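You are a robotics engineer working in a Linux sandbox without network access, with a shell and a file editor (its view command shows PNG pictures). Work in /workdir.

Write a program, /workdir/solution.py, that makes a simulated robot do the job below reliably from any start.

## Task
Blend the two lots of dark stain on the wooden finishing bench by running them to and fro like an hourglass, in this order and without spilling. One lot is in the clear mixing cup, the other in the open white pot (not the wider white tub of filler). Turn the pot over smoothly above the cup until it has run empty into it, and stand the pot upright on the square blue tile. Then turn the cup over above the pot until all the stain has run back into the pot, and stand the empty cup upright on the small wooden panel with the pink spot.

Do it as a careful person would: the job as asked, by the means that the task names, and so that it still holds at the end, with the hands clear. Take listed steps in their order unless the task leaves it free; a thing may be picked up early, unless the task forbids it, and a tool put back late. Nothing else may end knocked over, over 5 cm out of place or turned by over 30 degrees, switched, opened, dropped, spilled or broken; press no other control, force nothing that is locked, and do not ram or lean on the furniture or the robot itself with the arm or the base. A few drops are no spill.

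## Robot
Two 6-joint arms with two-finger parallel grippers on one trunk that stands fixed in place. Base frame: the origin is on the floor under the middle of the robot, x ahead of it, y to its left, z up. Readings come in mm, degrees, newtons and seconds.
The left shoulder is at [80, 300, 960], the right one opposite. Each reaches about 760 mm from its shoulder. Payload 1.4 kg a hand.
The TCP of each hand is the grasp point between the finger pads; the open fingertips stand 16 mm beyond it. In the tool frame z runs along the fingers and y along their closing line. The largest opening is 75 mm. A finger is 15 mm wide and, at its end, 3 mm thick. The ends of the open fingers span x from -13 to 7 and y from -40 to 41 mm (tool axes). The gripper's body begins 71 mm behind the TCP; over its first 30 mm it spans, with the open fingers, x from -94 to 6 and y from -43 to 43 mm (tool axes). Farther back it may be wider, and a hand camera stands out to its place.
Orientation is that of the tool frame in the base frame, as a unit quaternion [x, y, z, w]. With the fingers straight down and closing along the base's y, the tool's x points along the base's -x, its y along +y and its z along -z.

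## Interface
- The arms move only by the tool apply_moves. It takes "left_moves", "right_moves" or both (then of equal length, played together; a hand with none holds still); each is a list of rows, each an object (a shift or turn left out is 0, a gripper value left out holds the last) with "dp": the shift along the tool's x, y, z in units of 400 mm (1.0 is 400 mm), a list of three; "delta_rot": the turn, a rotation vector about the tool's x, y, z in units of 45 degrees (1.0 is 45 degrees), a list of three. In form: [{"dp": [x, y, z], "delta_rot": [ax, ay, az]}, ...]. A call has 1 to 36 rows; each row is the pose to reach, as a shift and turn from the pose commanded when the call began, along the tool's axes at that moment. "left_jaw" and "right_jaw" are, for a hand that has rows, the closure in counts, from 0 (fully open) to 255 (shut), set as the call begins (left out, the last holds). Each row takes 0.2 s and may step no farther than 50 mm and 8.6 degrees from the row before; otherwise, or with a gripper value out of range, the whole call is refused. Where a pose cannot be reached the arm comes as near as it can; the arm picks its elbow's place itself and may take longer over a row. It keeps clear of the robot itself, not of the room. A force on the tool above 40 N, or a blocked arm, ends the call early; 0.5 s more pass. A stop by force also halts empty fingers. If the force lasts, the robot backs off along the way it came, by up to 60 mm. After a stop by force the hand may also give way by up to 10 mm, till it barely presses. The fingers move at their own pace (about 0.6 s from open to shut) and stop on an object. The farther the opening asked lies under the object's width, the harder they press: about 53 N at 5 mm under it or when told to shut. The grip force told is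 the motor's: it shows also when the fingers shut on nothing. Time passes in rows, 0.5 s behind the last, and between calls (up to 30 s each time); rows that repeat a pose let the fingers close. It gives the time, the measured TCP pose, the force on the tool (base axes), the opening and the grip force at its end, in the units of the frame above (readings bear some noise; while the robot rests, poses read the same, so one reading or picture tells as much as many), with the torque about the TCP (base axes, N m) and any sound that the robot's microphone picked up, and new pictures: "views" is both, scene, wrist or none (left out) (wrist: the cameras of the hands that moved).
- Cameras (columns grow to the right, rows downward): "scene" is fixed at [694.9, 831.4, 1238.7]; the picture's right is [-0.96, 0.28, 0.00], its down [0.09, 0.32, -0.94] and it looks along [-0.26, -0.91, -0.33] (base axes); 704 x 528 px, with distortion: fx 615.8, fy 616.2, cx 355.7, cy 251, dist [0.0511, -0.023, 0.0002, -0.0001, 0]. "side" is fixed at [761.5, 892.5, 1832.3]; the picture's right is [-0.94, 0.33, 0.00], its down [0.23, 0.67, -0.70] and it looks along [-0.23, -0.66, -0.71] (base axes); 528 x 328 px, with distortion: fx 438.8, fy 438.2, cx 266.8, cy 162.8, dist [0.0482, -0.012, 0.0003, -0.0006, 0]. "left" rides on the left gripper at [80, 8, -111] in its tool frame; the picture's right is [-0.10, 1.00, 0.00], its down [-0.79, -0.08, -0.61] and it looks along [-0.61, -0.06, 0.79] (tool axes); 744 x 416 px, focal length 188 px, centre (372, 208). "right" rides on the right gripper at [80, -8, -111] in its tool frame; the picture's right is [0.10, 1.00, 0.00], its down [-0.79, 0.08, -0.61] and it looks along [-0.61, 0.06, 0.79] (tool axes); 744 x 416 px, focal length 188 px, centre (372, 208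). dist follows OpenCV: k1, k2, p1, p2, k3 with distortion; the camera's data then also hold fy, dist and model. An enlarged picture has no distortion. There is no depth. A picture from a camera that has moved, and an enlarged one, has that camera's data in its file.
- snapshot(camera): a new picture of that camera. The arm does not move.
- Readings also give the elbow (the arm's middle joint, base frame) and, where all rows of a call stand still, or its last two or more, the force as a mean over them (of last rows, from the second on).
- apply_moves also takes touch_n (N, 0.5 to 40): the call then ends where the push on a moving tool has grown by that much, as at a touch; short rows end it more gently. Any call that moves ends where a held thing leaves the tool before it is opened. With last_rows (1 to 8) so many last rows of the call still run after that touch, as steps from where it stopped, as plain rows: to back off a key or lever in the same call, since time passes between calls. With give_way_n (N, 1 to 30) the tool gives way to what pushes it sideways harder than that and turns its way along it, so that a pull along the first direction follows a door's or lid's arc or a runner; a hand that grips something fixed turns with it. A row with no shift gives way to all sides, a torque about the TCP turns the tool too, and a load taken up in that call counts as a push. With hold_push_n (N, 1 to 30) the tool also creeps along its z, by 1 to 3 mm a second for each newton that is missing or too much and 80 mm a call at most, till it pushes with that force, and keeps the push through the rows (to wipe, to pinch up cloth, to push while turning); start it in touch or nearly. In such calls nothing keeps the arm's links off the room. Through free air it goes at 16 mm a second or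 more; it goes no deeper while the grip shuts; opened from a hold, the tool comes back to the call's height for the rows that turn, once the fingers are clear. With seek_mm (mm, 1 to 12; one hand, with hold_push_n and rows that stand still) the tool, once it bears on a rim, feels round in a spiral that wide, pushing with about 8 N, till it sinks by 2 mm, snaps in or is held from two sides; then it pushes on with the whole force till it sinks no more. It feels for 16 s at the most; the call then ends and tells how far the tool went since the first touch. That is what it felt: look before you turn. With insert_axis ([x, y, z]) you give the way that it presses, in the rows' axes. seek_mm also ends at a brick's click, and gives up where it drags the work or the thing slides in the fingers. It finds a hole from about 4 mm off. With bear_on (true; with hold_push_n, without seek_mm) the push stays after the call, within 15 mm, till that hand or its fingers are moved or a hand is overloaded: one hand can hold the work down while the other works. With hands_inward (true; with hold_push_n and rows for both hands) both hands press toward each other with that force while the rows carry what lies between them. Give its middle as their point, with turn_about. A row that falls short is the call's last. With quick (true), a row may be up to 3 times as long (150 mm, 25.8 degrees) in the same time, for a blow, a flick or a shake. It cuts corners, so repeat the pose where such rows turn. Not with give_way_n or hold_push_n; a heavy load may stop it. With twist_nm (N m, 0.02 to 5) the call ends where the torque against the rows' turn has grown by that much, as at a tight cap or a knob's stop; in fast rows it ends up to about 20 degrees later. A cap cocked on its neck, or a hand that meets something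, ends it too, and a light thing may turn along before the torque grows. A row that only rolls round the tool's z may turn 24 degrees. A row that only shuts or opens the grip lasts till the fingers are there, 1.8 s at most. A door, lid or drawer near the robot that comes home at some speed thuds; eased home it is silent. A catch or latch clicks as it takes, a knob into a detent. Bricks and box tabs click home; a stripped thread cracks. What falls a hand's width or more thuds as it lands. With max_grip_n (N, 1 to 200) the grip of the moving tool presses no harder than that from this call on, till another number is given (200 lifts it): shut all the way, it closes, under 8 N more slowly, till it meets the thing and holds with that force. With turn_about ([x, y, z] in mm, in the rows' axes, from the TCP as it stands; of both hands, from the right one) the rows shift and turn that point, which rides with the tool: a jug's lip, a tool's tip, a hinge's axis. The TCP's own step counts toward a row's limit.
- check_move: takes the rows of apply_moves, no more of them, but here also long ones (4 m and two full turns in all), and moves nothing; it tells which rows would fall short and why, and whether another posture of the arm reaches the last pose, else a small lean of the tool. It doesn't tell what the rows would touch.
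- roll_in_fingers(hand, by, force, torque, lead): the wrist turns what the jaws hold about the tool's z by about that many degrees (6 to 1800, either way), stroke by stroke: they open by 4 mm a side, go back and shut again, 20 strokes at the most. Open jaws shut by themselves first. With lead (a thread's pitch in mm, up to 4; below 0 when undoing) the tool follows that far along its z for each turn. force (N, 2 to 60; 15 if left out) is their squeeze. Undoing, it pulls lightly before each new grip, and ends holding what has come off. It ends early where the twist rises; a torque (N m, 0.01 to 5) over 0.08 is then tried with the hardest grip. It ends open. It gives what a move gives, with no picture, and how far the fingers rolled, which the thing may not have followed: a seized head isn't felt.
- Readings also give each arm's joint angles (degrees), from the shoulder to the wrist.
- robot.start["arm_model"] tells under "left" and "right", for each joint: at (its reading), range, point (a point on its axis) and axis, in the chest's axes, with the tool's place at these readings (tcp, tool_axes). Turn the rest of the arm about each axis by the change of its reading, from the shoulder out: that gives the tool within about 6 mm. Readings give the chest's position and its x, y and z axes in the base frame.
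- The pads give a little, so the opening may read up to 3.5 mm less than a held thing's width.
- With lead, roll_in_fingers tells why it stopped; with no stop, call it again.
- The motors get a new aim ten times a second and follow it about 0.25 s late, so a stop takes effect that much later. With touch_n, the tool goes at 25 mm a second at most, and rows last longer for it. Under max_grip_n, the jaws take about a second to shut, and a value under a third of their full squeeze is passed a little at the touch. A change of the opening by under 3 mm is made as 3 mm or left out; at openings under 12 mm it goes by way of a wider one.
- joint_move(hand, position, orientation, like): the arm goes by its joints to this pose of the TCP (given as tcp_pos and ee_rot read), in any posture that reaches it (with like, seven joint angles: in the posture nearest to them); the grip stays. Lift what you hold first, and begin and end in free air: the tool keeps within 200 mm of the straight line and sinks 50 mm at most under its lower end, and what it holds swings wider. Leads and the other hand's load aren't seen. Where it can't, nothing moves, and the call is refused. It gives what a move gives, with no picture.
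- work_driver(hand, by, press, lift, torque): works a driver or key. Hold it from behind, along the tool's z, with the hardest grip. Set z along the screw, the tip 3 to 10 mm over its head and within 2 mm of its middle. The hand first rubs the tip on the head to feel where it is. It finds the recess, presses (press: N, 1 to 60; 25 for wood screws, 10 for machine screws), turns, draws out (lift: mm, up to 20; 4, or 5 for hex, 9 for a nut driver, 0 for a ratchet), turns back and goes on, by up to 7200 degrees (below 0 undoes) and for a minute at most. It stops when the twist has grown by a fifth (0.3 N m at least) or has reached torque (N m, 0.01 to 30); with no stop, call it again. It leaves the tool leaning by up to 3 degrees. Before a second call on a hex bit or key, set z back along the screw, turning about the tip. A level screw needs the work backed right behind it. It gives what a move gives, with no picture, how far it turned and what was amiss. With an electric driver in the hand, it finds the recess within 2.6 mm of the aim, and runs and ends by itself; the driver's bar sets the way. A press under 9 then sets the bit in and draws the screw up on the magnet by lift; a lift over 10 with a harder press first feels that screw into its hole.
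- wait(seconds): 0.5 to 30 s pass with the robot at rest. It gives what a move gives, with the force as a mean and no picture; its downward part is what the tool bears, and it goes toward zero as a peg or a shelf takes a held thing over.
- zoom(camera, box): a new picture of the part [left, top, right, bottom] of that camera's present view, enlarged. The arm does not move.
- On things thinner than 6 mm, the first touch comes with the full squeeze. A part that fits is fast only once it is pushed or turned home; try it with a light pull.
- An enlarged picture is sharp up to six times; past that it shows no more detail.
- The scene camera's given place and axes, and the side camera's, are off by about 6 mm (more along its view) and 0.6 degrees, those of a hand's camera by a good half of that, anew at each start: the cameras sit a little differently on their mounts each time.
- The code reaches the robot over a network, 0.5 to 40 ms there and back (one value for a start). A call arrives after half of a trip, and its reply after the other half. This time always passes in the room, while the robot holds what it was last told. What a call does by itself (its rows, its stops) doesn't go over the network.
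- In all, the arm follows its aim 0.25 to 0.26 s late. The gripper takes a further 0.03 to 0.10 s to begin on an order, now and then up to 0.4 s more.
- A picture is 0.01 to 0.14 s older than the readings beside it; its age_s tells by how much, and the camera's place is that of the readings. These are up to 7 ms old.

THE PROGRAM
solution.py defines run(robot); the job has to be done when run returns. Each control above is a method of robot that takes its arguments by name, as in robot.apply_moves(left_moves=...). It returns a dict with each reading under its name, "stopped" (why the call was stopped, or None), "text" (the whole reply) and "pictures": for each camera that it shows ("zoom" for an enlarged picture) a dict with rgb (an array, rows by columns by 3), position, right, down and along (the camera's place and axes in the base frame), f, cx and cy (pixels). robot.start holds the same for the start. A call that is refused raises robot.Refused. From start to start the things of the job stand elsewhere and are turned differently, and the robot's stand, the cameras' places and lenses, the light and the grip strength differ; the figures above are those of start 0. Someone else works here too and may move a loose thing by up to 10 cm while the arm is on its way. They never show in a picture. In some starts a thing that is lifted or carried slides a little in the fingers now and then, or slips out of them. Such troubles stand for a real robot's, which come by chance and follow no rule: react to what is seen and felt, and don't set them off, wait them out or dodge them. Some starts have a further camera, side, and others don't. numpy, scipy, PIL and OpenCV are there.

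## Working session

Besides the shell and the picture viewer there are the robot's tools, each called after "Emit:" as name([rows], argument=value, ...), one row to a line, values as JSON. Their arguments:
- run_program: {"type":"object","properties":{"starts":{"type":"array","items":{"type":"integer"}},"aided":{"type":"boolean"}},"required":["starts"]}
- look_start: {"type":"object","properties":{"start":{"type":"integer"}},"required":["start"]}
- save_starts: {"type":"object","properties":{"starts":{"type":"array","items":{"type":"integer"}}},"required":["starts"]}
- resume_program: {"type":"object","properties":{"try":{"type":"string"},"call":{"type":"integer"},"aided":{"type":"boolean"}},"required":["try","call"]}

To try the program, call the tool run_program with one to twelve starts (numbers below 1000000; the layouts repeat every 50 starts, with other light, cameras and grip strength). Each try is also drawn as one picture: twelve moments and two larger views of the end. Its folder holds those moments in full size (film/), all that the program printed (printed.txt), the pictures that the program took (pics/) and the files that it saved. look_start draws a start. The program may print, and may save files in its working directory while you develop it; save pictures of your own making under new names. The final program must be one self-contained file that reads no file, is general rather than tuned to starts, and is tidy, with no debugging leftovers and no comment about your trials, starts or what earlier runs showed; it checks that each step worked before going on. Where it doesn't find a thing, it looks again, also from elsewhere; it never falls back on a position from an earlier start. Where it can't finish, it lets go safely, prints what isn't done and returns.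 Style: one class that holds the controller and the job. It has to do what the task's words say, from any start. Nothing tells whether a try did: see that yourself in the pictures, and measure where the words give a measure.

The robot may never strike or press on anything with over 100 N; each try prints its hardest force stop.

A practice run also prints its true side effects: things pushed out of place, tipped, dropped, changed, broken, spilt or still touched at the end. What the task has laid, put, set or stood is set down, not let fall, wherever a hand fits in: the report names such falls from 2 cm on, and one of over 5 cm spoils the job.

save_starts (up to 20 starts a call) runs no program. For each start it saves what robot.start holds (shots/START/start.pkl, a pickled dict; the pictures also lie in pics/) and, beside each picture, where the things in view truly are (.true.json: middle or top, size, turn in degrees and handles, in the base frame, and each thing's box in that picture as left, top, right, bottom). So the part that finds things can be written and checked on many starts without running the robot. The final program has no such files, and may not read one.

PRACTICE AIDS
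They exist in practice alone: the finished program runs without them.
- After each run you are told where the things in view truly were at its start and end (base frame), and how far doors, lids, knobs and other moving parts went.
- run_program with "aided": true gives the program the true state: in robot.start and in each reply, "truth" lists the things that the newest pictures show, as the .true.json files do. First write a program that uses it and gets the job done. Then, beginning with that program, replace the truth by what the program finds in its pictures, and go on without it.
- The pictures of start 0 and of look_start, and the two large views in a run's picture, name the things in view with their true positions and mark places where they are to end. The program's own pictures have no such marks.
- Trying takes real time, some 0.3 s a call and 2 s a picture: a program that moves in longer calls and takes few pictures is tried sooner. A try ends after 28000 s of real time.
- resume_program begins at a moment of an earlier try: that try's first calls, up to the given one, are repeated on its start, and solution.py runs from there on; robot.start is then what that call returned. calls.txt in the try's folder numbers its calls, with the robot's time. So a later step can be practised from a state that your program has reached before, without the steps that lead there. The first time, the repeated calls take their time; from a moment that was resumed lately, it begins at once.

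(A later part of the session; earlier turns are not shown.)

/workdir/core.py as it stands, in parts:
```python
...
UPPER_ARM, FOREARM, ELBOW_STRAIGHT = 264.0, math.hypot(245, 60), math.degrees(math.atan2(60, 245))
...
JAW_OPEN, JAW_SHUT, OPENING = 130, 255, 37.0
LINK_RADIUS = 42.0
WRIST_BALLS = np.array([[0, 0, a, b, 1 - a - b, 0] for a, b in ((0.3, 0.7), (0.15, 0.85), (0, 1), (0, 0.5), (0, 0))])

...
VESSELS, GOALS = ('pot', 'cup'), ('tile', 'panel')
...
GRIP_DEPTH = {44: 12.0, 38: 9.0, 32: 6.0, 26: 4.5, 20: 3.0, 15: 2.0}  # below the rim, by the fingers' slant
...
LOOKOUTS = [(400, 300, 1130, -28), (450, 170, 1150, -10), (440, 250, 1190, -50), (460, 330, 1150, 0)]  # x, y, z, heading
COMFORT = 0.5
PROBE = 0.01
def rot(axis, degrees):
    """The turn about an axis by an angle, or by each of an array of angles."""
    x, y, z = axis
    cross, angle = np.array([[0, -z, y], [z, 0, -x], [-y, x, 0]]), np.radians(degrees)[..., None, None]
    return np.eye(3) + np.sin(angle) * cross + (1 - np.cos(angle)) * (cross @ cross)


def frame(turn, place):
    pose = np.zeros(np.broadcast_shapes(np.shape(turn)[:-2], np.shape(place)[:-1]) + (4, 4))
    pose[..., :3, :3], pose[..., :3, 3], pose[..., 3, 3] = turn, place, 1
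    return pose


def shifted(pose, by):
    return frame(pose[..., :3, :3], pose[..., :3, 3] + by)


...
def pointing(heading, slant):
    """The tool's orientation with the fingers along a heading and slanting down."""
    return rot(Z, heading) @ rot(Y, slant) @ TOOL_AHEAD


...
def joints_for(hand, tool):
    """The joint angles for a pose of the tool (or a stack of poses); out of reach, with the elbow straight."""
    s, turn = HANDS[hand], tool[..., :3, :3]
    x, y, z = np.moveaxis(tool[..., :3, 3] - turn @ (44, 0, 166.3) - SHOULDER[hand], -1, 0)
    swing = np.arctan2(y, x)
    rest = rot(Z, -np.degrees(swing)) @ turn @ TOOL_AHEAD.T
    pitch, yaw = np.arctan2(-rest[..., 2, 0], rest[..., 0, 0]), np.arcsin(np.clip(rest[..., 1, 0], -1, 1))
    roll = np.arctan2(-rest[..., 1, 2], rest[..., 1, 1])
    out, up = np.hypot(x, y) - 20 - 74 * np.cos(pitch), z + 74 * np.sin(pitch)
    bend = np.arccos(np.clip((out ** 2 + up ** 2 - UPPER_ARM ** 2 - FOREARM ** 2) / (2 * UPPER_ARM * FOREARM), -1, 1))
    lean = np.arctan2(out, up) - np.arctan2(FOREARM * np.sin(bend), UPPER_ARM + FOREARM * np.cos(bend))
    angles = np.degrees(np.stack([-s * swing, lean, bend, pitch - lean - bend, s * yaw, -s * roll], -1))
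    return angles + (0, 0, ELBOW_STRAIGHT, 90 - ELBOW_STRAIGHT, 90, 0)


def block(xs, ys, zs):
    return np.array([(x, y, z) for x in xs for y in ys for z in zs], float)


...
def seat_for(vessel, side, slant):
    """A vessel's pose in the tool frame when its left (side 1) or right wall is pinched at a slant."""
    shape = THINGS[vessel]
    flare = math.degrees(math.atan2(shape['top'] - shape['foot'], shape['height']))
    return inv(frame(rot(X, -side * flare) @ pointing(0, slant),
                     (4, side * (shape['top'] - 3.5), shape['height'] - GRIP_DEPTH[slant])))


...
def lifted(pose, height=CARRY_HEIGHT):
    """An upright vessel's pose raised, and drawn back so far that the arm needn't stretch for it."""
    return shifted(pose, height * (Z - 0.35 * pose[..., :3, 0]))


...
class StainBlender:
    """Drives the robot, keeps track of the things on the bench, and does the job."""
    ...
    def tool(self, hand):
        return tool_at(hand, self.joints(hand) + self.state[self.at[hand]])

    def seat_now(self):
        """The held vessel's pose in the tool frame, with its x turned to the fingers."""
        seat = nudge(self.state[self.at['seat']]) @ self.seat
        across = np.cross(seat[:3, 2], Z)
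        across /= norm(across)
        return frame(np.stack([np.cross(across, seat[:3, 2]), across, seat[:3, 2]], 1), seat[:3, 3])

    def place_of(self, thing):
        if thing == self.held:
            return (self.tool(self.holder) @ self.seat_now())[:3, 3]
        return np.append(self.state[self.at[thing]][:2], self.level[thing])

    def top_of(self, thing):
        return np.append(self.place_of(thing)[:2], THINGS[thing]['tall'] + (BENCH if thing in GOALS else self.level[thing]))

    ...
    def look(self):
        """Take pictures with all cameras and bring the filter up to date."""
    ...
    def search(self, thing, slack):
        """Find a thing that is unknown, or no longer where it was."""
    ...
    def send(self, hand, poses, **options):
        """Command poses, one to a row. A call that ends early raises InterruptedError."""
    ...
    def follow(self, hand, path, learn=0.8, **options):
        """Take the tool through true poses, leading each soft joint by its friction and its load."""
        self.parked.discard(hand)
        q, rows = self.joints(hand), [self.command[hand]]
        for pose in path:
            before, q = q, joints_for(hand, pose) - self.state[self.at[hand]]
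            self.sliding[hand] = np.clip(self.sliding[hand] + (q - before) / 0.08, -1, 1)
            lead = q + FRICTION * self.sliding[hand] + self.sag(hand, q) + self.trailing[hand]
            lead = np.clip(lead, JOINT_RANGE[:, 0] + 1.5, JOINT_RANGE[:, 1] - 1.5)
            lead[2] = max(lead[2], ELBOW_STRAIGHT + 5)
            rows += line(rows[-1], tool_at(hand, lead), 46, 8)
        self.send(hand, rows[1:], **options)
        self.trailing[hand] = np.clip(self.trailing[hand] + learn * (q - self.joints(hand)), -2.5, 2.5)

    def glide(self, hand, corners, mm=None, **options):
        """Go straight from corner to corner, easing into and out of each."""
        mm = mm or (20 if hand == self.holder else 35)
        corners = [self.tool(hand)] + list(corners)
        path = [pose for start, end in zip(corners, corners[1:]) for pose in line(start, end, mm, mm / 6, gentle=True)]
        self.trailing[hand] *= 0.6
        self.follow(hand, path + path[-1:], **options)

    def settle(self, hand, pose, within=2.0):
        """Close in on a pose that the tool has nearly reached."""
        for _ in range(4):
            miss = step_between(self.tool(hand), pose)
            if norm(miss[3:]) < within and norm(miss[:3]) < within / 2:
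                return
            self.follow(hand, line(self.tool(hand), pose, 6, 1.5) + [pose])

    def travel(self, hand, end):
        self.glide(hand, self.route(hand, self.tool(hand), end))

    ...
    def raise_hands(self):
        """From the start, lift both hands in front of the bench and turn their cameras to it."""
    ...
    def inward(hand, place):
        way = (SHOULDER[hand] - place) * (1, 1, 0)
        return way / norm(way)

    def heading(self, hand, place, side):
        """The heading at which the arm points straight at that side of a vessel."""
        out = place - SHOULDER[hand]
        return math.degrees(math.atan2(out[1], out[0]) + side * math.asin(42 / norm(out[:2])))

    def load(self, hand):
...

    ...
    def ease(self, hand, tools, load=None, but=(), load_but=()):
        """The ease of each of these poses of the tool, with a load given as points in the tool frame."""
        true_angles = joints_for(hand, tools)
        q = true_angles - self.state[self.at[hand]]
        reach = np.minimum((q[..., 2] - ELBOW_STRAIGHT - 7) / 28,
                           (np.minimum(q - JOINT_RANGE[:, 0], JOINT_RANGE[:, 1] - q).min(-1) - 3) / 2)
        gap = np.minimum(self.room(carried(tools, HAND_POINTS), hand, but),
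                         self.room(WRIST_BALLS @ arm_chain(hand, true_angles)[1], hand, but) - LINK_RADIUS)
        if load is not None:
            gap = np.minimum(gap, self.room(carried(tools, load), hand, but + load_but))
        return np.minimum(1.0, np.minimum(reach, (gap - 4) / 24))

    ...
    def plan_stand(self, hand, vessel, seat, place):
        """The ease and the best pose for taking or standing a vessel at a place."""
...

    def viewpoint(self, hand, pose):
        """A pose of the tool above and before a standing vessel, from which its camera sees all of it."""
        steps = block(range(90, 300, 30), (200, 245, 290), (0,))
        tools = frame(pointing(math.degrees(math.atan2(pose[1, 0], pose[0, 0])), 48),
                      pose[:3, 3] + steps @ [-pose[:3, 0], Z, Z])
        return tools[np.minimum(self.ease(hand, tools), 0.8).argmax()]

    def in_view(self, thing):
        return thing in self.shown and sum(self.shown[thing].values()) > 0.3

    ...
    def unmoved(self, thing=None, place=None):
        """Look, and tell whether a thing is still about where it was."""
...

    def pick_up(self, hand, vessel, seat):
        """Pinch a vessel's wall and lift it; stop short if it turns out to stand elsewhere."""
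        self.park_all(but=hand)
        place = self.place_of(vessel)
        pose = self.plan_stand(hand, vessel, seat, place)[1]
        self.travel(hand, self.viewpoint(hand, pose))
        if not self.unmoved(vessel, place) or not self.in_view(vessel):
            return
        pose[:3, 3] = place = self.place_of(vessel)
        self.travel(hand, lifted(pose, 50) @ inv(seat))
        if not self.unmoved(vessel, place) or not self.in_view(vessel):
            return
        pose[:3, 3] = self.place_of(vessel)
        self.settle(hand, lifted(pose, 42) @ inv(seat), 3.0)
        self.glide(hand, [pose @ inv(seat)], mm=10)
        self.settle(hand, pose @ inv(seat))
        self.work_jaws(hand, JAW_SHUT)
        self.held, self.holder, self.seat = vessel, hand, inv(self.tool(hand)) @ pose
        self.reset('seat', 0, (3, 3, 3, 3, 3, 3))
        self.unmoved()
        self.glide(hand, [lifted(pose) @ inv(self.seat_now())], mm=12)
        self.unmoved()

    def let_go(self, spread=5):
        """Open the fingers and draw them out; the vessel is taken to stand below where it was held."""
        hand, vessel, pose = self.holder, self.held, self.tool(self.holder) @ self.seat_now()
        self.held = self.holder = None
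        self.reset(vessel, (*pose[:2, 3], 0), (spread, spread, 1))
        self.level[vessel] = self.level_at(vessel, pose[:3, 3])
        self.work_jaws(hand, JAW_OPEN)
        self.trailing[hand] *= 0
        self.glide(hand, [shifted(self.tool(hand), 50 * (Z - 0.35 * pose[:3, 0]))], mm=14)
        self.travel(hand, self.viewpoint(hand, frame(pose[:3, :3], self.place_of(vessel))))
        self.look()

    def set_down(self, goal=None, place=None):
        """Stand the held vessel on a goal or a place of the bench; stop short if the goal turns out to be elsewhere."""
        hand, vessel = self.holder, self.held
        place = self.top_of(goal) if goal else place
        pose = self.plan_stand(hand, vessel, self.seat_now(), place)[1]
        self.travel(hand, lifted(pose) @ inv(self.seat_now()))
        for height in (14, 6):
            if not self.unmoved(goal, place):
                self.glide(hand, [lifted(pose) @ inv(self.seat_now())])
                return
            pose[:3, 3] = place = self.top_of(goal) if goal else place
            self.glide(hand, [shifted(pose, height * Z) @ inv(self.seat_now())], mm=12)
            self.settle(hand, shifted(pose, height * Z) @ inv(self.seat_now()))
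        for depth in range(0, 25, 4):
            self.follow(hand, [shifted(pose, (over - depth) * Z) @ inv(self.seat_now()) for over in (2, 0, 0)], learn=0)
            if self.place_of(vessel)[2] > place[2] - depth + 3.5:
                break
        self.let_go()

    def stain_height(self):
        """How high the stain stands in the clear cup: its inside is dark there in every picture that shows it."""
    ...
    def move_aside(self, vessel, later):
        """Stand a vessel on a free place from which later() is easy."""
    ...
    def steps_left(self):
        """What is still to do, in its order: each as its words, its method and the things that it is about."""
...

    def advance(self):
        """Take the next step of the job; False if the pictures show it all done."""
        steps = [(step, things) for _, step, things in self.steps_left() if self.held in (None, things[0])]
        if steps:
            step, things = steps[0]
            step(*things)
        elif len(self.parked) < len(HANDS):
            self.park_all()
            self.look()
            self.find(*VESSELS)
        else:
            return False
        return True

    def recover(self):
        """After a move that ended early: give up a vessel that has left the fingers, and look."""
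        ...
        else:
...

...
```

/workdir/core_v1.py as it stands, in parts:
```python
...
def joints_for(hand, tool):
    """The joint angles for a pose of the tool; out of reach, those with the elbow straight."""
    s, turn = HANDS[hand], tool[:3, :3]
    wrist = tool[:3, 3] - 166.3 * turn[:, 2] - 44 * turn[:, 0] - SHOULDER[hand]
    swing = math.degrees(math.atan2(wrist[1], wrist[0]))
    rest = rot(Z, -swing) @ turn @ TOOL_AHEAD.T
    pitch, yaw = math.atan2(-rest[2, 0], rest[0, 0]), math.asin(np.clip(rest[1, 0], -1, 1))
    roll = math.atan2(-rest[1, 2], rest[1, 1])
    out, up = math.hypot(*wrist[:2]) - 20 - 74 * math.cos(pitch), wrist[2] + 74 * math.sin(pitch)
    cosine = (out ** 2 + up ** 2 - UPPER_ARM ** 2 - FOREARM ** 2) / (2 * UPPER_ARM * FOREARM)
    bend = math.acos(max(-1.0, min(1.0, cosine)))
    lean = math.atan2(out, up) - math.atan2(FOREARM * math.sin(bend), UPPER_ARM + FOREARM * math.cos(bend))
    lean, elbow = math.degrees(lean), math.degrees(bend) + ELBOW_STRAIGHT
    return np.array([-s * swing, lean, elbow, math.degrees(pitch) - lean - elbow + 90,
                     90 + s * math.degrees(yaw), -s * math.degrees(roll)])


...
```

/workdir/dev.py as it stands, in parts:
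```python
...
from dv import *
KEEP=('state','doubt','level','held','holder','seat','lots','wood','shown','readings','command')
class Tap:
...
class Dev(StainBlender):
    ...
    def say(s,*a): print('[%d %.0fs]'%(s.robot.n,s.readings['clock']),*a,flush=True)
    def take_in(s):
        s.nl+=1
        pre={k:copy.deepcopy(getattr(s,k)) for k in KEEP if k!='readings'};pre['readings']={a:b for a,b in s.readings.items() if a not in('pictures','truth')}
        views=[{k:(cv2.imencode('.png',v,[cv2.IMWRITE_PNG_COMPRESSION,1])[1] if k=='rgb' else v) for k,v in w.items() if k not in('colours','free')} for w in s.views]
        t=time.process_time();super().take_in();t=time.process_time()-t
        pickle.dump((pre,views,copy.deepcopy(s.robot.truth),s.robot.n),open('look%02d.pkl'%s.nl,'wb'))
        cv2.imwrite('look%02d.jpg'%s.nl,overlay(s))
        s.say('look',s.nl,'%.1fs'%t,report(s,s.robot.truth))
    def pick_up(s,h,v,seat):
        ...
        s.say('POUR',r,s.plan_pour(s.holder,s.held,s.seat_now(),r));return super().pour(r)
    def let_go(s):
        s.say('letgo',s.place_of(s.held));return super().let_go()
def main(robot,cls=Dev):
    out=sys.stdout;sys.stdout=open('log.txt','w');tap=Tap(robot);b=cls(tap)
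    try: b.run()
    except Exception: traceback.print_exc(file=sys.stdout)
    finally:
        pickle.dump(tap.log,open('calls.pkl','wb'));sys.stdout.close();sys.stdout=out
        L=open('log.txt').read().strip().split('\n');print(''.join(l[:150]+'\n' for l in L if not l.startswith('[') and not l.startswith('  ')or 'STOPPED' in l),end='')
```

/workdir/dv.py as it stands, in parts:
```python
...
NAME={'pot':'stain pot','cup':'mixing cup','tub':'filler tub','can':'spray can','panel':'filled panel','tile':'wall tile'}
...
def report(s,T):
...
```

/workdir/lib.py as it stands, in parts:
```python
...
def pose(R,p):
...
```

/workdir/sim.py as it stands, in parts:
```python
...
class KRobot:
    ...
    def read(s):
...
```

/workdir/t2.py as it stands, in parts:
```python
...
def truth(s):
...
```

```bash
cd /workdir; python3 - <<'E'
s=open('core.py').read()
i=s.index("    def viewpoint(");j=s.index("    def in_view")
s=s[:i]+'''    def viewpoint(self, hand, place):
        """A pose of the tool above and before a standing vessel, from which its camera sees all of it."""
        steps = block(range(90, 390, 30), (200, 245, 290), (0,)) @ [self.inward(hand, place), Z, Z]
        tools = frame(pointing(self.heading(hand, place, 0), 48), place + steps)
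        return tools[np.minimum(self.ease(hand, tools), 0.8).argmax()]

'''+s[j:]
s=s.replace("self.viewpoint(hand, pose))","self.viewpoint(hand, place))").replace("self.viewpoint(hand, frame(pose[:3, :3], self.place_of(vessel))))","self.viewpoint(hand, self.place_of(vessel)))")
s=s.replace("COMFORT = 0.5","COMFORT = 0.4")
open('core.py','w').write(s)
s=open('dev.py').read()
s=s.replace("KEEP=('state',","KEEP=('sliding','trailing','parked','state',")
s=s.replace("""    def let_go(s):
        s.say('letgo',s.place_of(s.held));return super().let_go()""","""    def let_go(s,**k):
        s.say('letgo',s.place_of(s.held));return super().let_go(**k)""")
s=s.replace("s.say('look',s.nl,'%.1fs'%t,report(s,s.robot.truth))","s.say('look',s.nl,report(s,s.robot.truth),'st%.0f'%(s.stain_height() if 'cup' in s.level else -1))")
open('dev.py','w').write(s)
E
python3 sim.py 19 2 5 11 12 1 9| sed 's/R:/R/g;s/L:/L/g;s/(1.0)//g'
cat > sm.py <<'E'
# short summary of runs: python3 sm.py runs/012*
import sys,re
for d in sys.argv[1:]:
    out=[]
    for l in open(d+'/log.txt'):
        m=re.search(r'PICK (.)\w* (\w+) side (-?1) slant (\d+)',l)
        if m: out.append('\n   %s %s %s/%s'%m.groups())
        m=re.search(r'\*\w+ .*? t(\d+)\S* w([\d.]+) seat\[(.*?)\]',l)
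        if m:
            v=[int(x) for x in m[3].split()];t='w%s(%d,%d)'%(m[2],round(sum(x*x for x in v[:3])**.5),round(sum(x*x for x in v[3:])**.5))
            if int(m[1])>60: t+=' T'+m[1]
            if not out or out[-1]!=t: out.append(t)
        for w in ('POUR','letgo','STOPPED','Traceback'):
            if w in l: out.append(w)
        if l.startswith(('Stopped','Not done','Interrupted')): out.append('\n   !! '+l.strip()[:110])
    print(d[5:],' '.join(out))
E
```

```text
19 12s/208s Lcup-1/26(0.8) >561,-100(0.9) Rpot+1/38(0.8) pour114(0.8) >tile(0.8) Rcup+1/26 pour122(0.9) >579,0 Lcup-1/44 >panel 
2 18s/232s Lpot-1/26(0.8) >587,20 Rpot-1/15 pour114(0.5) >tile Lcup+1/44 >579,80 Rcup-1/38 pour118(0.9) >579,80 Lcup-1/44 >panel 
5 19s/201s Lcup+1/44 >560,80 Rpot+1/32(0.9) pour114(0.7) >tile Rcup-1/38 pour114(0.3) >560,0 Lcup-1/44 >panel 
11 18s/195s Lcup+1/44 >559,80 Rpot+1/26 pour118(0.9) >tile Rcup-1/32 pour114(0.4) >529,0 Lcup+1/44 >panel 
12 17s/203s Lcup-1/32(0.9) >579,-140(0.9) Rpot-1/38(0.8) pour114(0.8) >tile(0.9) Rcup-1/32 pour118(0.3) >579,0 Lcup-1/44 >panel 
1 11s/197s Lcup+1/44 >529,0 Rpot-1/32(0.9) pour118(0.9) >tile(0.9) Rcup-1/32 pour114(0.7) >529,0 Lcup-1/44 >panel 
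9 6s/169s Rpot+1/26 pour110(0.7) >tile Rcup+1/20 pour106^(0.2) >610,0 Lcup-1/38 >panel 
```

Emit:
run_program(starts=[2,5,11,1,12,9], aided=true)

```text
start 2: the program ran to its end; ended at 368 s after 346 calls; force stops 0; side effects: none; picture: runs/012_start2/film.png
truly, at the start (base frame, mm): stain pot middle [714.0, 69.0, 900.0], turned 85.0 degrees; mixing cup middle [599.0, 169.0, 895.0], turned -99.0 degrees; wall tile middle [565.0, -100.0, 853.0], turned -9.0 degrees; filled panel middle [650.0, 325.0, 859.0], turned -90.0 degrees; spray can middle [610.0, -330.0, 933.0], turned 90.0 degrees; spray can button middle [610.0, -330.0, 1027.0], slid to -0.0 (shut 0.0, open 4.0); filler tub middle [610.0, 485.0, 900.0], turned -90.0 degrees; painted slat middle [770.0, 445.0, 860.0], turned -90.0 degrees; sanding drawer middle [694.0, -140.0, 663.0], slid to 0.0 (shut 0.0, open 360.0); mixer speed dial middle [710.0, 605.0, 905.0], turned to 0.0 degrees (shut 0.0, open 160.0); wax tin middle [830.0, 225.0, 864.0], turned -90.0 degrees
truly, at the end (base frame, mm): stain pot middle [566.0, -99.0, 907.0], turned 41.0 degrees; mixing cup middle [651.0, 327.0, 913.0], turned -98.0 degrees; wall tile middle [565.0, -100.0, 853.0], turned -9.0 degrees; filled panel middle [650.0, 325.0, 859.0], turned -90.0 degrees; spray can button middle [610.0, -330.0, 1027.0], slid to -0.0 (shut 0.0, open 4.0); spray can middle [610.0, -330.0, 933.0], turned 90.0 degrees; hood fan switch middle [575.0, -480.0, 1378.0], turned to -0.0 degrees (shut 0.0, open 50.0); filler tub middle [610.0, 485.0, 900.0], turned -90.0 degrees
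truly, parts that move: spray can button slides from 0 (shut) to 4 (open) mm: -0 at the start, -0 to -0 on the way, -0 at the end; sanding drawer slides from 0 (shut) to 360 (open) mm: 0 at the start, 0 to 0 on the way, 0 at the end; mixer speed dial turns from 0 (shut) to 160 (open) degrees: 0 at the start, 0 to 0 on the way, 0 at the end; hood fan switch turns from 0 (shut) to 50 (open) degrees: -0 at the start, -0 to -0 on the way, -0 at the end
The stain is blended; the pot stands on the tile and the cup on the panel.

start 5: the program ran to its end; ended at 295 s after 274 calls; force stops 0; side effects: none; picture: runs/012_start5/film.png
truly, at the start (base frame, mm): stain pot middle [585.0, -34.0, 900.0], turned 170.0 degrees; mixing cup middle [655.0, 146.0, 895.0], turned -177.0 degrees; wall tile middle [615.0, -219.0, 853.0], turned -115.0 degrees; filled panel middle [644.0, 290.0, 859.0], turned -90.0 degrees; spray can middle [560.0, -330.0, 933.0], turned 90.0 degrees; spray can button middle [560.0, -330.0, 1027.0], slid to -0.0 (shut 0.0, open 4.0); filler tub middle [604.0, 450.0, 900.0], turned -90.0 degrees; sanding drawer middle [644.0, -140.0, 663.0], slid to 0.0 (shut 0.0, open 360.0); painted slat middle [764.0, 410.0, 860.0], turned -90.0 degrees; mixer speed dial middle [660.0, 605.0, 905.0], turned to 0.0 degrees (shut 0.0, open 160.0); wax tin middle [824.0, 190.0, 864.0], turned -90.0 degrees; paint brush middle [840.0, -290.0, 858.0], turned 0.0 degrees
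truly, at the end (base frame, mm): stain pot middle [620.0, -220.0, 907.0], turned 146.0 degrees; mixing cup middle [646.0, 292.0, 913.0], turned -173.0 degrees; wall tile middle [615.0, -219.0, 853.0], turned -115.0 degrees; filled panel middle [644.0, 290.0, 859.0], turned -90.0 degrees; spray can button middle [560.0, -330.0, 1027.0], slid to -0.0 (shut 0.0, open 4.0); spray can middle [560.0, -330.0, 933.0], turned 90.0 degrees; hood fan switch middle [525.0, -480.0, 1378.0], turned to -0.0 degrees (shut 0.0, open 50.0); filler tub middle [604.0, 450.0, 900.0], turned -90.0 degrees
truly, parts that move: spray can button slides from 0 (shut) to 4 (open) mm: -0 at the start, -0 to -0 on the way, -0 at the end; sanding drawer slides from 0 (shut) to 360 (open) mm: 0 at the start, 0 to 0 on the way, 0 at the end; mixer speed dial turns from 0 (shut) to 160 (open) degrees: 0 at the start, 0 to 0 on the way, 0 at the end; hood fan switch turns from 0 (shut) to 50 (open) degrees: -0 at the start, -0 to -0 on the way, -0 at the end
The stain is blended; the pot stands on the tile and the cup on the panel.

start 11: the program ran to its end; ended at 279 s after 267 calls; force stops 0; side effects: none; picture: runs/012_start11/film.png
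truly, at the start (base frame, mm): stain pot middle [528.0, -39.0, 900.0], turned -23.0 degrees; mixing cup middle [629.0, 112.0, 895.0], turned -53.0 degrees; wall tile middle [664.0, -182.0, 853.0], turned 1.0 degrees; filled panel middle [585.0, 254.0, 859.0], turned -10.0 degrees; spray can middle [560.0, -280.0, 933.0], turned 90.0 degrees; spray can button middle [560.0, -280.0, 1027.0], slid to -0.0 (shut 0.0, open 4.0); filler tub middle [560.0, 453.0, 900.0], turned -90.0 degrees; painted slat middle [720.0, 413.0, 860.0], turned -90.0 degrees; sanding drawer middle [644.0, -90.0, 663.0], slid to 0.0 (shut 0.0, open 360.0); wax tin middle [780.0, 193.0, 864.0], turned -90.0 degrees; painted slat middle [810.0, 413.0, 860.0], turned -90.0 degrees; mixer speed dial middle [660.0, 655.0, 905.0], turned to 0.0 degrees (shut 0.0, open 160.0); primer dish middle [800.0, -107.0, 873.0], turned -180.0 degrees
truly, at the end (base frame, mm): stain pot middle [670.0, -180.0, 907.0], turned -33.0 degrees; mixing cup middle [592.0, 255.0, 913.0], turned -16.0 degrees; wall tile middle [664.0, -182.0, 853.0], turned 1.0 degrees; filled panel middle [585.0, 254.0, 859.0], turned -10.0 degrees; spray can button middle [560.0, -280.0, 1027.0], slid to -0.0 (shut 0.0, open 4.0); spray can middle [560.0, -280.0, 933.0], turned 90.0 degrees; hood fan switch middle [525.0, -430.0, 1378.0], turned to -0.0 degrees (shut 0.0, open 50.0); filler tub middle [560.0, 453.0, 900.0], turned -90.0 degrees; painted slat middle [720.0, 413.0, 860.0], turned -90.0 degrees
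truly, parts that move: spray can button slides from 0 (shut) to 4 (open) mm: -0 at the start, -0 to -0 on the way, -0 at the end; sanding drawer slides from 0 (shut) to 360 (open) mm: 0 at the start, 0 to 0 on the way, 0 at the end; mixer speed dial turns from 0 (shut) to 160 (open) degrees: 0 at the start, 0 to 0 on the way, 0 at the end; hood fan switch turns from 0 (shut) to 50 (open) degrees: -0 at the start, -0 to -0 on the way, -0 at the end
The stain is blended; the pot stands on the tile and the cup on the panel.

start 1: the program ran to its end; ended at 289 s after 275 calls; force stops 0; side effects: none; picture: runs/012_start1/film.png
truly, at the start (base frame, mm): stain pot middle [644.0, -42.0, 900.0], turned 118.0 degrees; mixing cup middle [590.0, 121.0, 895.0], turned 24.0 degrees; wall tile middle [617.0, -198.0, 853.0], turned 2.0 degrees; filled panel middle [557.0, 255.0, 859.0], turned 173.0 degrees; spray can middle [560.0, -330.0, 933.0], turned 90.0 degrees; filler tub middle [560.0, 415.0, 900.0], turned -90.0 degrees; spray can button middle [560.0, -330.0, 1027.0], slid to -0.0 (shut 0.0, open 4.0); painted slat middle [720.0, 375.0, 860.0], turned -90.0 degrees; sanding drawer middle [644.0, -140.0, 663.0], slid to 0.0 (shut 0.0, open 360.0); mixer speed dial middle [660.0, 605.0, 905.0], turned to 0.0 degrees (shut 0.0, open 160.0); wax tin middle [780.0, 155.0, 864.0], turned -90.0 degrees; painted slat middle [810.0, 375.0, 860.0], turned -90.0 degrees; primer dish middle [800.0, -145.0, 873.0], turned -180.0 degrees
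truly, at the end (base frame, mm): stain pot middle [621.0, -198.0, 907.0], turned 55.0 degrees; mixing cup middle [561.0, 256.0, 913.0], turned 33.0 degrees; wall tile middle [617.0, -198.0, 853.0], turned 2.0 degrees; filled panel middle [557.0, 255.0, 859.0], turned 173.0 degrees; spray can button middle [560.0, -330.0, 1027.0], slid to -0.0 (shut 0.0, open 4.0); spray can middle [560.0, -330.0, 933.0], turned 90.0 degrees; filler tub middle [560.0, 415.0, 900.0], turned -90.0 degrees; hood fan switch middle [525.0, -480.0, 1378.0], turned to -0.0 degrees (shut 0.0, open 50.0); painted slat middle [720.0, 375.0, 860.0], turned -90.0 degrees
truly, parts that move: spray can button slides from 0 (shut) to 4 (open) mm: -0 at the start, -0 to -0 on the way, -0 at the end; sanding drawer slides from 0 (shut) to 360 (open) mm: 0 at the start, 0 to 0 on the way, 0 at the end; mixer speed dial turns from 0 (shut) to 160 (open) degrees: 0 at the start, 0 to 0 on the way, 0 at the end; hood fan switch turns from 0 (shut) to 50 (open) degrees: -0 at the start, -0 to -0 on the way, -0 at the end
The stain is blended; the pot stands on the tile and the cup on the panel.

start 12: the program ran to its end; ended at 195 s after 184 calls; force stops 0; side effects: none; picture: runs/012_start12/film.png
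truly, at the start (base frame, mm): stain pot middle [613.0, -2.0, 900.0], turned -51.0 degrees; mixing cup middle [680.0, 119.0, 895.0], turned 180.0 degrees; wall tile middle [690.0, -246.0, 853.0], turned 153.0 degrees; filled panel middle [650.0, 259.0, 859.0], turned -90.0 degrees; spray can middle [610.0, -380.0, 933.0], turned 90.0 degrees; filler tub middle [610.0, 419.0, 900.0], turned -90.0 degrees; spray can button middle [610.0, -380.0, 1027.0], slid to -0.0 (shut 0.0, open 4.0); painted slat middle [770.0, 379.0, 860.0], turned -90.0 degrees; sanding drawer middle [694.0, -190.0, 663.0], slid to 0.0 (shut 0.0, open 360.0); mixer speed dial middle [710.0, 555.0, 905.0], turned to 0.0 degrees (shut 0.0, open 160.0)
truly, at the end (base frame, mm): stain pot middle [694.0, -248.0, 907.0], turned -64.0 degrees; mixing cup middle [653.0, 255.0, 913.0], turned -135.0 degrees; wall tile middle [690.0, -246.0, 853.0], turned 153.0 degrees; filled panel middle [650.0, 259.0, 859.0], turned -90.0 degrees; spray can button middle [610.0, -380.0, 1027.0], slid to -0.0 (shut 0.0, open 4.0); spray can middle [610.0, -380.0, 933.0], turned 90.0 degrees; filler tub middle [610.0, 419.0, 900.0], turned -90.0 degrees; hood fan switch middle [575.0, -530.0, 1378.0], turned to -0.0 degrees (shut 0.0, open 50.0)
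truly, parts that move: spray can button slides from 0 (shut) to 4 (open) mm: -0 at the start, -0 to -0 on the way, -0 at the end; sanding drawer slides from 0 (shut) to 360 (open) mm: 0 at the start, 0 to 0 on the way, 0 at the end; mixer speed dial turns from 0 (shut) to 160 (open) degrees: 0 at the start, 0 to 0 on the way, 0 at the end; hood fan switch turns from 0 (shut) to 50 (open) degrees: -0 at the start, -0 to -0 on the way, -0 at the end
Interrupted: the left arm fell short
Interrupted: the left arm fell short
The stain is blended; the pot stands on the tile and the cup on the panel.

start 9: the program ran to its end; ended at 245 s after 230 calls; force stops 0; side effects: none; picture: runs/012_start9/film.png
truly, at the start (base frame, mm): stain pot middle [677.0, -22.0, 900.0], turned 162.0 degrees; mixing cup middle [578.0, 105.0, 895.0], turned -22.0 degrees; wall tile middle [631.0, -206.0, 853.0], turned 129.0 degrees; filled panel middle [682.0, 290.0, 859.0], turned -90.0 degrees; spray can middle [610.0, -330.0, 933.0], turned 90.0 degrees; spray can button middle [610.0, -330.0, 1028.0], slid to -0.0 (shut 0.0, open 4.0); filler tub middle [642.0, 450.0, 900.0], turned -90.0 degrees; sanding drawer middle [694.0, -140.0, 663.0], slid to 0.0 (shut 0.0, open 360.0); painted slat middle [802.0, 410.0, 860.0], turned -90.0 degrees; mixer speed dial middle [710.0, 605.0, 905.0], turned to 0.0 degrees (shut 0.0, open 160.0)
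truly, at the end (base frame, mm): stain pot middle [635.0, -202.0, 907.0], turned 116.0 degrees; mixing cup middle [688.0, 292.0, 913.0], turned -32.0 degrees; wall tile middle [631.0, -206.0, 853.0], turned 129.0 degrees; filled panel middle [682.0, 290.0, 859.0], turned -90.0 degrees; spray can button middle [610.0, -330.0, 1028.0], slid to -0.0 (shut 0.0, open 4.0); spray can middle [610.0, -330.0, 933.0], turned 90.0 degrees; hood fan switch middle [575.0, -480.0, 1378.0], turned to -0.0 degrees (shut 0.0, open 50.0); filler tub middle [642.0, 450.0, 900.0], turned -90.0 degrees
truly, parts that move: spray can button slides from 0 (shut) to 4 (open) mm: -0 at the start, -0 to -0 on the way, -0 at the end; sanding drawer slides from 0 (shut) to 360 (open) mm: 0 at the start, 0 to 0 on the way, 0 at the end; mixer speed dial turns from 0 (shut) to 160 (open) degrees: 0 at the start, 0 to 0 on the way, 0 at the end; hood fan switch turns from 0 (shut) to 50 (open) degrees: -0 at the start, -0 to -0 on the way, -0 at the end
The stain is blended; the pot stands on the tile and the cup on the panel.
```

```bash
cd /workdir; python3 sm.py runs/012*
```

```text
012_start1 
   l cup 1/44 w5.7(4,6) w4.9(6,6) letgo 
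   r pot -1/32 w7.8(4,4) w7.8(4,5) POUR w7.5(2,4) w7.5(3,6) w7.3(3,6) T114 w7.0(4,4) w7.0(5,4) letgo 
   r cup -1/32 w6.5(2,1) w6.2(1,1) POUR w4.7(5,5) w4.7(5,6) w3.6(6,6) T109 w3.6(8,9) w3.6(9,10) letgo 
   l cup -1/44 w6.2(6,7) w6.0(6,8) w6.0(6,7) w6.0(5,7) letgo
012_start11 
   l cup 1/44 w5.8(4,2) w5.8(4,4) w5.8(4,3) letgo 
   r pot 1/26 w7.0(1,2) w7.0(2,2) POUR w7.0(2,2) w7.0(1,2) w5.2(8,4) T115 w5.2(9,4) letgo 
   r cup -1/32 w6.4(1,2) w6.4(2,3) POUR w6.4(1,2) w5.8(1,2) T109 w5.8(2,2) letgo 
   l cup 1/44 w5.8(3,5) w5.8(2,5) w5.5(4,5) letgo
012_start12 
   l cup -1/32 w5.1(4,4) w3.5(8,8) w3.5(10,8) 
   !! Interrupted: the left arm fell short w3.5(11,8) POUR 
   !! Interrupted: the left arm fell short w3.5(10,10) POUR w3.5(9,9) w3.1(9,9) T106 w3.1(9,10) w3.1(9,11) letgo 
   r pot 1/38 w7.0(1,4) w5.9(6,4) letgo
012_start2 
   l pot -1/26 w6.2(3,4) w6.0(4,4) w6.0(3,4) letgo 
   r pot -1/15 w3.4(8,7) w3.2(9,8) POUR w3.2(10,9) w2.8(9,8) T115 w1.8(11,10) letgo 
   l cup 1/44 w5.6(4,4) w5.6(3,2) w5.0(4,4) letgo 
   r cup -1/38 w6.0(2,1) w6.0(1,2) POUR w5.0(7,2) w5.0(7,3) w4.6(6,2) T113 w4.4(8,4) w4.4(9,4) letgo 
   l cup -1/44 w5.6(4,2) w5.6(4,4) w4.8(6,3) w4.8(7,3) letgo
012_start5 
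   l cup 1/44 w5.9(3,2) w4.9(4,3) w4.9(4,4) letgo 
   r pot 1/32 w7.0(2,2) POUR w7.0(2,3) w7.0(1,2) w6.6(2,3) T111 w6.6(3,3) w6.6(2,3) letgo 
   r cup -1/38 w5.2(5,5) w5.2(5,6) POUR w5.2(6,8) w5.2(6,7) w4.9(5,7) T113 w4.9(5,6) w4.9(5,7) letgo 
   l cup -1/44 w5.9(4,4) w5.9(3,4) w5.9(4,5) w5.9(3,5) letgo
012_start9 
   r pot -1/26 w5.7(1,2) w5.6(2,2) POUR w5.6(1,2) w5.4(2,1) T109 w5.4(2,2) letgo 
   r cup 1/15 w5.3(5,2) w5.3(4,2) POUR w5.3(4,2) w5.3(6,1) w5.1(5,1) T109 w5.0(5,1) w5.0(5,2) letgo 
   l cup -1/38 w5.9(10,12) w5.9(11,13) w5.8(11,13) letgo
```

```bash
cd /workdir; cut -c1-220 runs/012_start12/log.txt | head -16; python3 - <<'E'
import pickle,numpy as np
from dv import *
L=pickle.load(open(f'runs/012_start12/calls.pkl','rb'));h='left'
prev=None
for n,name,a,r in L:
    if 28<n<62: 
        print(n,name,len(a.get(h+'_moves',[])),r['clock'],np.array(r[h+'_tcp_pos']),r[h+'_joint angles'],r[h+'_width'],r['stopped'],[l for l in r['text'].split('\n') if ':' not in l[:45] or 'row' in l])
E
```

```text
[7 8s] look 1 pot [0 1] 7/6/7/2 | cup [2 -1] 7/2/7/6 | tile [-2 -1] 5/8/5/4 | panel [3 -1] 7/4/5/8 st24
[7 8s] PICK left cup side -1 slant 32 at [682.1 117.8 850. ]
[13 26s] look 2 pot [1 1] 9/6/7/3 | cup [3 -1] 8/3/7/5 | tile [-2 -1] 4/8/5/4 | panel [3 -1] 10/5/5/8 st26
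[19 31s] look 3 pot [1 1] 7/6/4/2 | cup [2 -1] 5/3/7/4 | tile [-1 -1] 0/8/5/4 | panel [3 -1] 0/5/5/8 st26
[28 39s] look 4 pot [0 1] 6/7/3/2 | *cup [1 0 1] t1/1 w5.1 seat[2 0 3 -2 1 3] 7/1/7/3 | tile [-2 -1] 0/8/5/4 | panel [3 -1] 0/5/5/8 st19
[34 44s] look 5 pot [0 1] 7/7/4/2 | *cup [1 0 1] t0/1 w5.1 seat[2 0 3 -1 1 4] 6/3/8/4 | tile [-2 -1] 0/8/2/4 | panel [2 -1] 0/5/5/5 st17
[34 44s] SET None [ 583.6 -140.   850. ]
[40 53s] look 6 pot [0 1] 1/4/8/3 | *cup [-1 2 1] t6/8 w3.5 seat[3 -6 4 -2 2 7] 6/5/3/3 | tile [-2 0] 0/8/5/4 | panel [3 0] 0/4/5/7 st16
[50 61s] look 7 pot [1 1] 1/2/7/3 | *cup [-2 2 0] t2/2 w3.5 seat[2 -9 4 -1 2 8] 6/6/1/1 | tile [-2 0] 0/8/5/4 | panel [3 -1] 0/4/5/7 st23
Interrupted: the left arm fell short
[61 70s] look 8 pot [1 1] 2/1/7/2 | *cup [-1 1 0] t2/0 w3.5 seat[ 2 -10  4 -1  2  8] 7/5/0/0 | tile [-2 -1] 0/8/5/4 | panel [3 -1] 0/3/5/7 st26
[61 70s] POUR pot (np.float64(0.14996737396034732), np.float64(106.0), array([-32.4,   0. ,  40.2,   0. ]))
Interrupted: the left arm fell short
[68 78s] look 9 pot [1 1] 4/3/7/3 | *cup [0 1 0] t7/8 w3.5 seat[2 -8 5 1 2 10] 6/4/5/4 | tile [-1 -1] 4/8/5/4 | panel [3 -1] 0/5/5/7 st18
[68 78s] POUR pot (np.float64(0.27276038545003983), np.float64(106.0), array([-32.1,   0. ,  43.1,   0. ]))
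[75 84s] look 10 pot [1 1] 2/5/8/3 | *cup [0 1 1] t1/2 w3.5 seat[3 -7 4 0 2 9] 6/6/4/5 | tile [-1 -1] 6/8/5/4 | panel [3 -2] 0/4/5/7 st2
29 apply_moves 10 42.6 [ 633.8  116.4 1001.2] [9.7, 43.6, 0.0, 55.5, 31.6, 51.2, -35.7] 5.1 None ["left joints allow a turn about the tool's z of: [80.0, -150.0]"]
30 wait 0 43.6 [ 633.8  116.4 1001.3] [9.7, 43.6, 0.0, 55.5, 31.6, 51.2, -35.7] 5.1 None []
35 apply_moves 33 51.8 [ 535.9 -141.1 1010.9] [40.3, 47.7, 0.0, 48.8, 24.4, 76.1, -15.2] 3.5 None ["left joints allow a turn about the tool's z of: [100.0, -130.0]"]
36 wait 0 52.8 [ 536.5 -141.8 1010.3] [40.3, 48.1, 0.0, 48.3, 24.5, 76.1, -15.2] 3.5 None []
41 apply_moves 8 55.8 [ 546.3 -158.1  964. ] [41.1, 61.1, 0.0, 31.1, 33.5, 77.4, -15.3] 3.5 None ["left joints allow a turn about the tool's z of: [100.0, -130.0]"]
42 apply_moves 2 56.7 [ 546.  -159.2  963.8] [41.2, 62.3, 0.0, 28.6, 35.1, 77.4, -15.2] 3.5 None ["left joints allow a turn about the tool's z of: [100.0, -130.0]"]
43 apply_moves 2 57.7 [ 545.1 -158.7  957.3] [41.3, 64.1, 0.0, 25.8, 37.2, 77.5, -15.2] 3.5 None ["left joints allow a turn about the tool's z of: [100.0, -130.0]"]
44 apply_moves 2 58.7 [ 545.8 -157.5  955.1] [41.2, 61.9, 0.0, 31.1, 33.7, 77.6, -15.2] 3.5 None ["left joints allow a turn about the tool's z of: [100.0, -130.0]"]
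45 apply_moves 3 59.8 [ 545.1 -157.8  966.4] [41.1, 62.8, 0.0, 26.9, 36.6, 77.0, -15.2] 3.5 None ["left joints allow a turn about the tool's z of: [100.0, -130.0]"]
46 wait 0 60.8 [ 545.1 -157.8  966.5] [41.1, 62.8, 0.0, 26.9, 36.6, 77.0, -15.2] 3.5 None []
51 apply_moves 4 63.0 [ 542.5 -158.2  947.5] [41.4, 68.9, 0.0, 17.1, 43.2, 77.6, -15.7] 3.5 None ["left joints allow a turn about the tool's z of: [100.0, 0.0]"]
52 apply_moves 3 64.1 [ 545.9 -156.7  947.3] [41.2, 70.6, 0.0, 13.9, 44.5, 77.6, -15.7] 3.5 None ["left joints allow a turn about the tool's z of: [100.0, 0.0]"]
53 apply_moves 3 65.2 [ 545.9 -156.7  947.6] [41.2, 69.9, 0.0, 15.3, 43.8, 77.6, -15.7] 3.5 None ["left joints allow a turn about the tool's z of: [100.0, -10.0]"]
54 apply_moves 3 66.3 [ 544.1 -155.5  947.5] [41.2, 68.5, 0.0, 17.9, 42.9, 77.7, -15.6] 3.5 None ["left joints allow a turn about the tool's z of: [100.0, 0.0]"]
55 apply_moves 3 67.5 [ 546.  -156.8  947.1] [41.2, 69.1, 0.0, 17.1, 42.7, 77.7, -15.6] 3.5 None ["left joints allow a turn about the tool's z of: [100.0, 0.0]"]
56 apply_moves 3 68.6 [ 546.  -157.6  945.6] [41.2, 70.0, 0.0, 15.7, 43.2, 77.8, -15.6] 3.5 None ["left joints allow a turn about the tool's z of: [100.0, -10.0]"]
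57 wait 0 69.6 [ 546.1 -157.6  945.6] [41.2, 70.0, 0.0, 15.7, 43.2, 77.8, -15.6] 3.5 None []
```

View /workdir/runs/012_start12/look06.jpg

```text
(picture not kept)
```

```bash
cd /workdir; python3 - <<'E'
s=open('core.py').read()
def rep(a,b):
    global s
    assert s.count(a)==1,(s.count(a),a);s=s.replace(a,b)
rep("""    bend = np.arccos(np.clip((out ** 2 + up ** 2 - UPPER_ARM ** 2 - FOREARM ** 2) / (2 * UPPER_ARM * FOREARM), -1, 1))
""","""    cosine = (out ** 2 + up ** 2 - UPPER_ARM ** 2 - FOREARM ** 2) / (2 * UPPER_ARM * FOREARM)
    bend = np.arccos(np.clip(cosine, -1, math.cos(math.radians(LEAST_BEND))))
""")
rep("out of reach, with the elbow straight.","out of reach, the nearest that there are.")
rep("LINK_RADIUS = 42.0\n","LINK_RADIUS, LEAST_BEND = 42.0, 6.0\n")
rep("lead[2] = max(lead[2], ELBOW_STRAIGHT + 5)","lead[2] = max(lead[2], ELBOW_STRAIGHT + LEAST_BEND - 2)")
rep("""        reach = np.minimum((q[..., 2] - ELBOW_STRAIGHT - 7) / 28,
""","""        reach = np.minimum((np.minimum(q, true_angles)[..., 2] - ELBOW_STRAIGHT - LEAST_BEND - 2) / 30,
""")
i=s.index("    def set_down(");j=s.index("        for depth in range(0, 25, 4):")
s=s[:i]+'''    def set_down(self, goal=None, place=None):
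        """Stand the held vessel on a goal or a place of the bench; stop short if that has to be planned anew."""
        hand, vessel = self.holder, self.held
        place = self.top_of(goal) if goal else place
        pose = self.plan_stand(hand, vessel, self.seat_now(), place)[1]
        self.travel(hand, lifted(pose) @ inv(self.seat_now()))
        for height in (14, 6):
            if not self.unmoved(goal, place) or self.ease(hand, pose @ inv(self.seat_now())) <= 0:
                return self.glide(hand, [shifted(self.tool(hand), (height < 14) * 40 * Z)])
            pose[:3, 3] = place = self.top_of(goal) if goal else place
            self.glide(hand, [shifted(pose, height * Z) @ inv(self.seat_now())], mm=12)
            self.settle(hand, shifted(pose, height * Z) @ inv(self.seat_now()))
'''+s[j:]
rep("""        steps = [(step, things) for _, step, things in self.steps_left() if self.held in (None, things[0])]
        if steps:
            step, things = steps[0]
            step(*things)
""","""        steps = self.steps_left()
        if steps:
            _, step, things = steps[0]
            if self.held in (None, things[0]):
                step(*things)
            else:
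                self.move_aside(self.held, lambda: 1.0)
""")
open('core.py','w').write(s)
E
cat > exp1.py <<'E'
from dev import *
import dev
class X(Dev):
    force=200
    def take_in(s): StainBlender.take_in(s)
    def work_jaws(s,hand,counts):
        k={'max_grip_n':s.force} if counts>250 else {}
        s.send(hand,[s.command[hand]]*(8 if counts>250 else 5),**{hand+'_jaw':counts},**k)
    def rel(s):
        t=s.robot.truth.get(NAME[s.held]);st=s.state[s.at['seat']]
        return 'w%.1f/%d,%d,%d'%(s.readings[s.holder+'_width'],round(st[0]),round(st[1]),round(st[5]))
    def run(s):
        s.raise_hands();s.look();rng=np.random.default_rng(int(abs(s.place_of('pot')[1])*100))
        home={v:s.place_of(v) for v in VESSELS}
        for k in range(12):
            v=VESSELS[k//6];hand='right' if v=='pot' else 'left'
            for _ in range(30):
                slant=int(rng.choice([26,32,32,38,44]));side=int(rng.choice([1,-1]));d=rng.choice([18,23,28,33]);s.force=int(rng.choice([16,28,200]))
                core.GRIP_DEPTH[slant]=depth=d*math.tan(math.radians(slant))-7/math.cos(math.radians(slant))
                seat=seat_for(v,side,slant)
                if s.plan_stand(hand,v,seat,s.place_of(v))[0]>.75: break
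            else: continue
            out=[]
            try:
                StainBlender.pick_up(s,hand,v,seat)
                if not s.held: continue
                out.append('F%.0f'%s.readings[hand+'_grasp_force']);out.append(s.rel())
                P=s.tool(hand)@s.seat_now();P=frame(rot(Z,math.degrees(math.atan2(P[1,0],P[0,0]))),P[:3,3]);S=inv(s.seat_now())
                up=shifted(P,60*Z+40*s.inward(hand,P[:3,3]))
                s.glide(hand,[up@S,shifted(up,70*up[:3,1])@S,shifted(up,-70*up[:3,1])@S,up@S]);out.append('w%.1f'%s.readings[hand+'_width'])
                for _ in range(2):
                    s.follow(hand,[up@frame(rot(X,side*t),(0,0,0))@S for t in [*range(0,40,3),*range(40,-1,-4),0]]);out.append('w%.1f'%s.readings[hand+'_width'])
                s.unmoved();out.append(s.rel())
                for _ in range(3):
                    if s.held: StainBlender.set_down(s,place=home[v])
            except InterruptedError as e:
                out.append('LOST '+str(e)[:30]);s.recover()
            print('X',v,'side',side,'slant',slant,'d',d,'depth %.1f'%depth,'force',s.force,*out,flush=True)
            if s.robot.truth[NAME[v]]['tilt']>20: break
def run(robot): dev.main(robot,X)
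E
sed -i "s/if not l.startswith('\[') and not/if not l.startswith(('[','X ')) and not/" dev.py
cat > solution.py <<'E'
import sys; sys.path.insert(0,'/workdir')
from exp1 import run
E
python3 sim.py 12 | sed 's/R:/R/g;s/L:/L/g;s/(1.0)//g'
```

```text
12 17s/202s Lcup-1/32(0.9) >579,-140(0.8) Rpot-1/38(0.8) pour114(0.8) >tile(0.9) Rcup-1/32 pour118(0.3) >579,0 Lcup-1/44 >panel 
```

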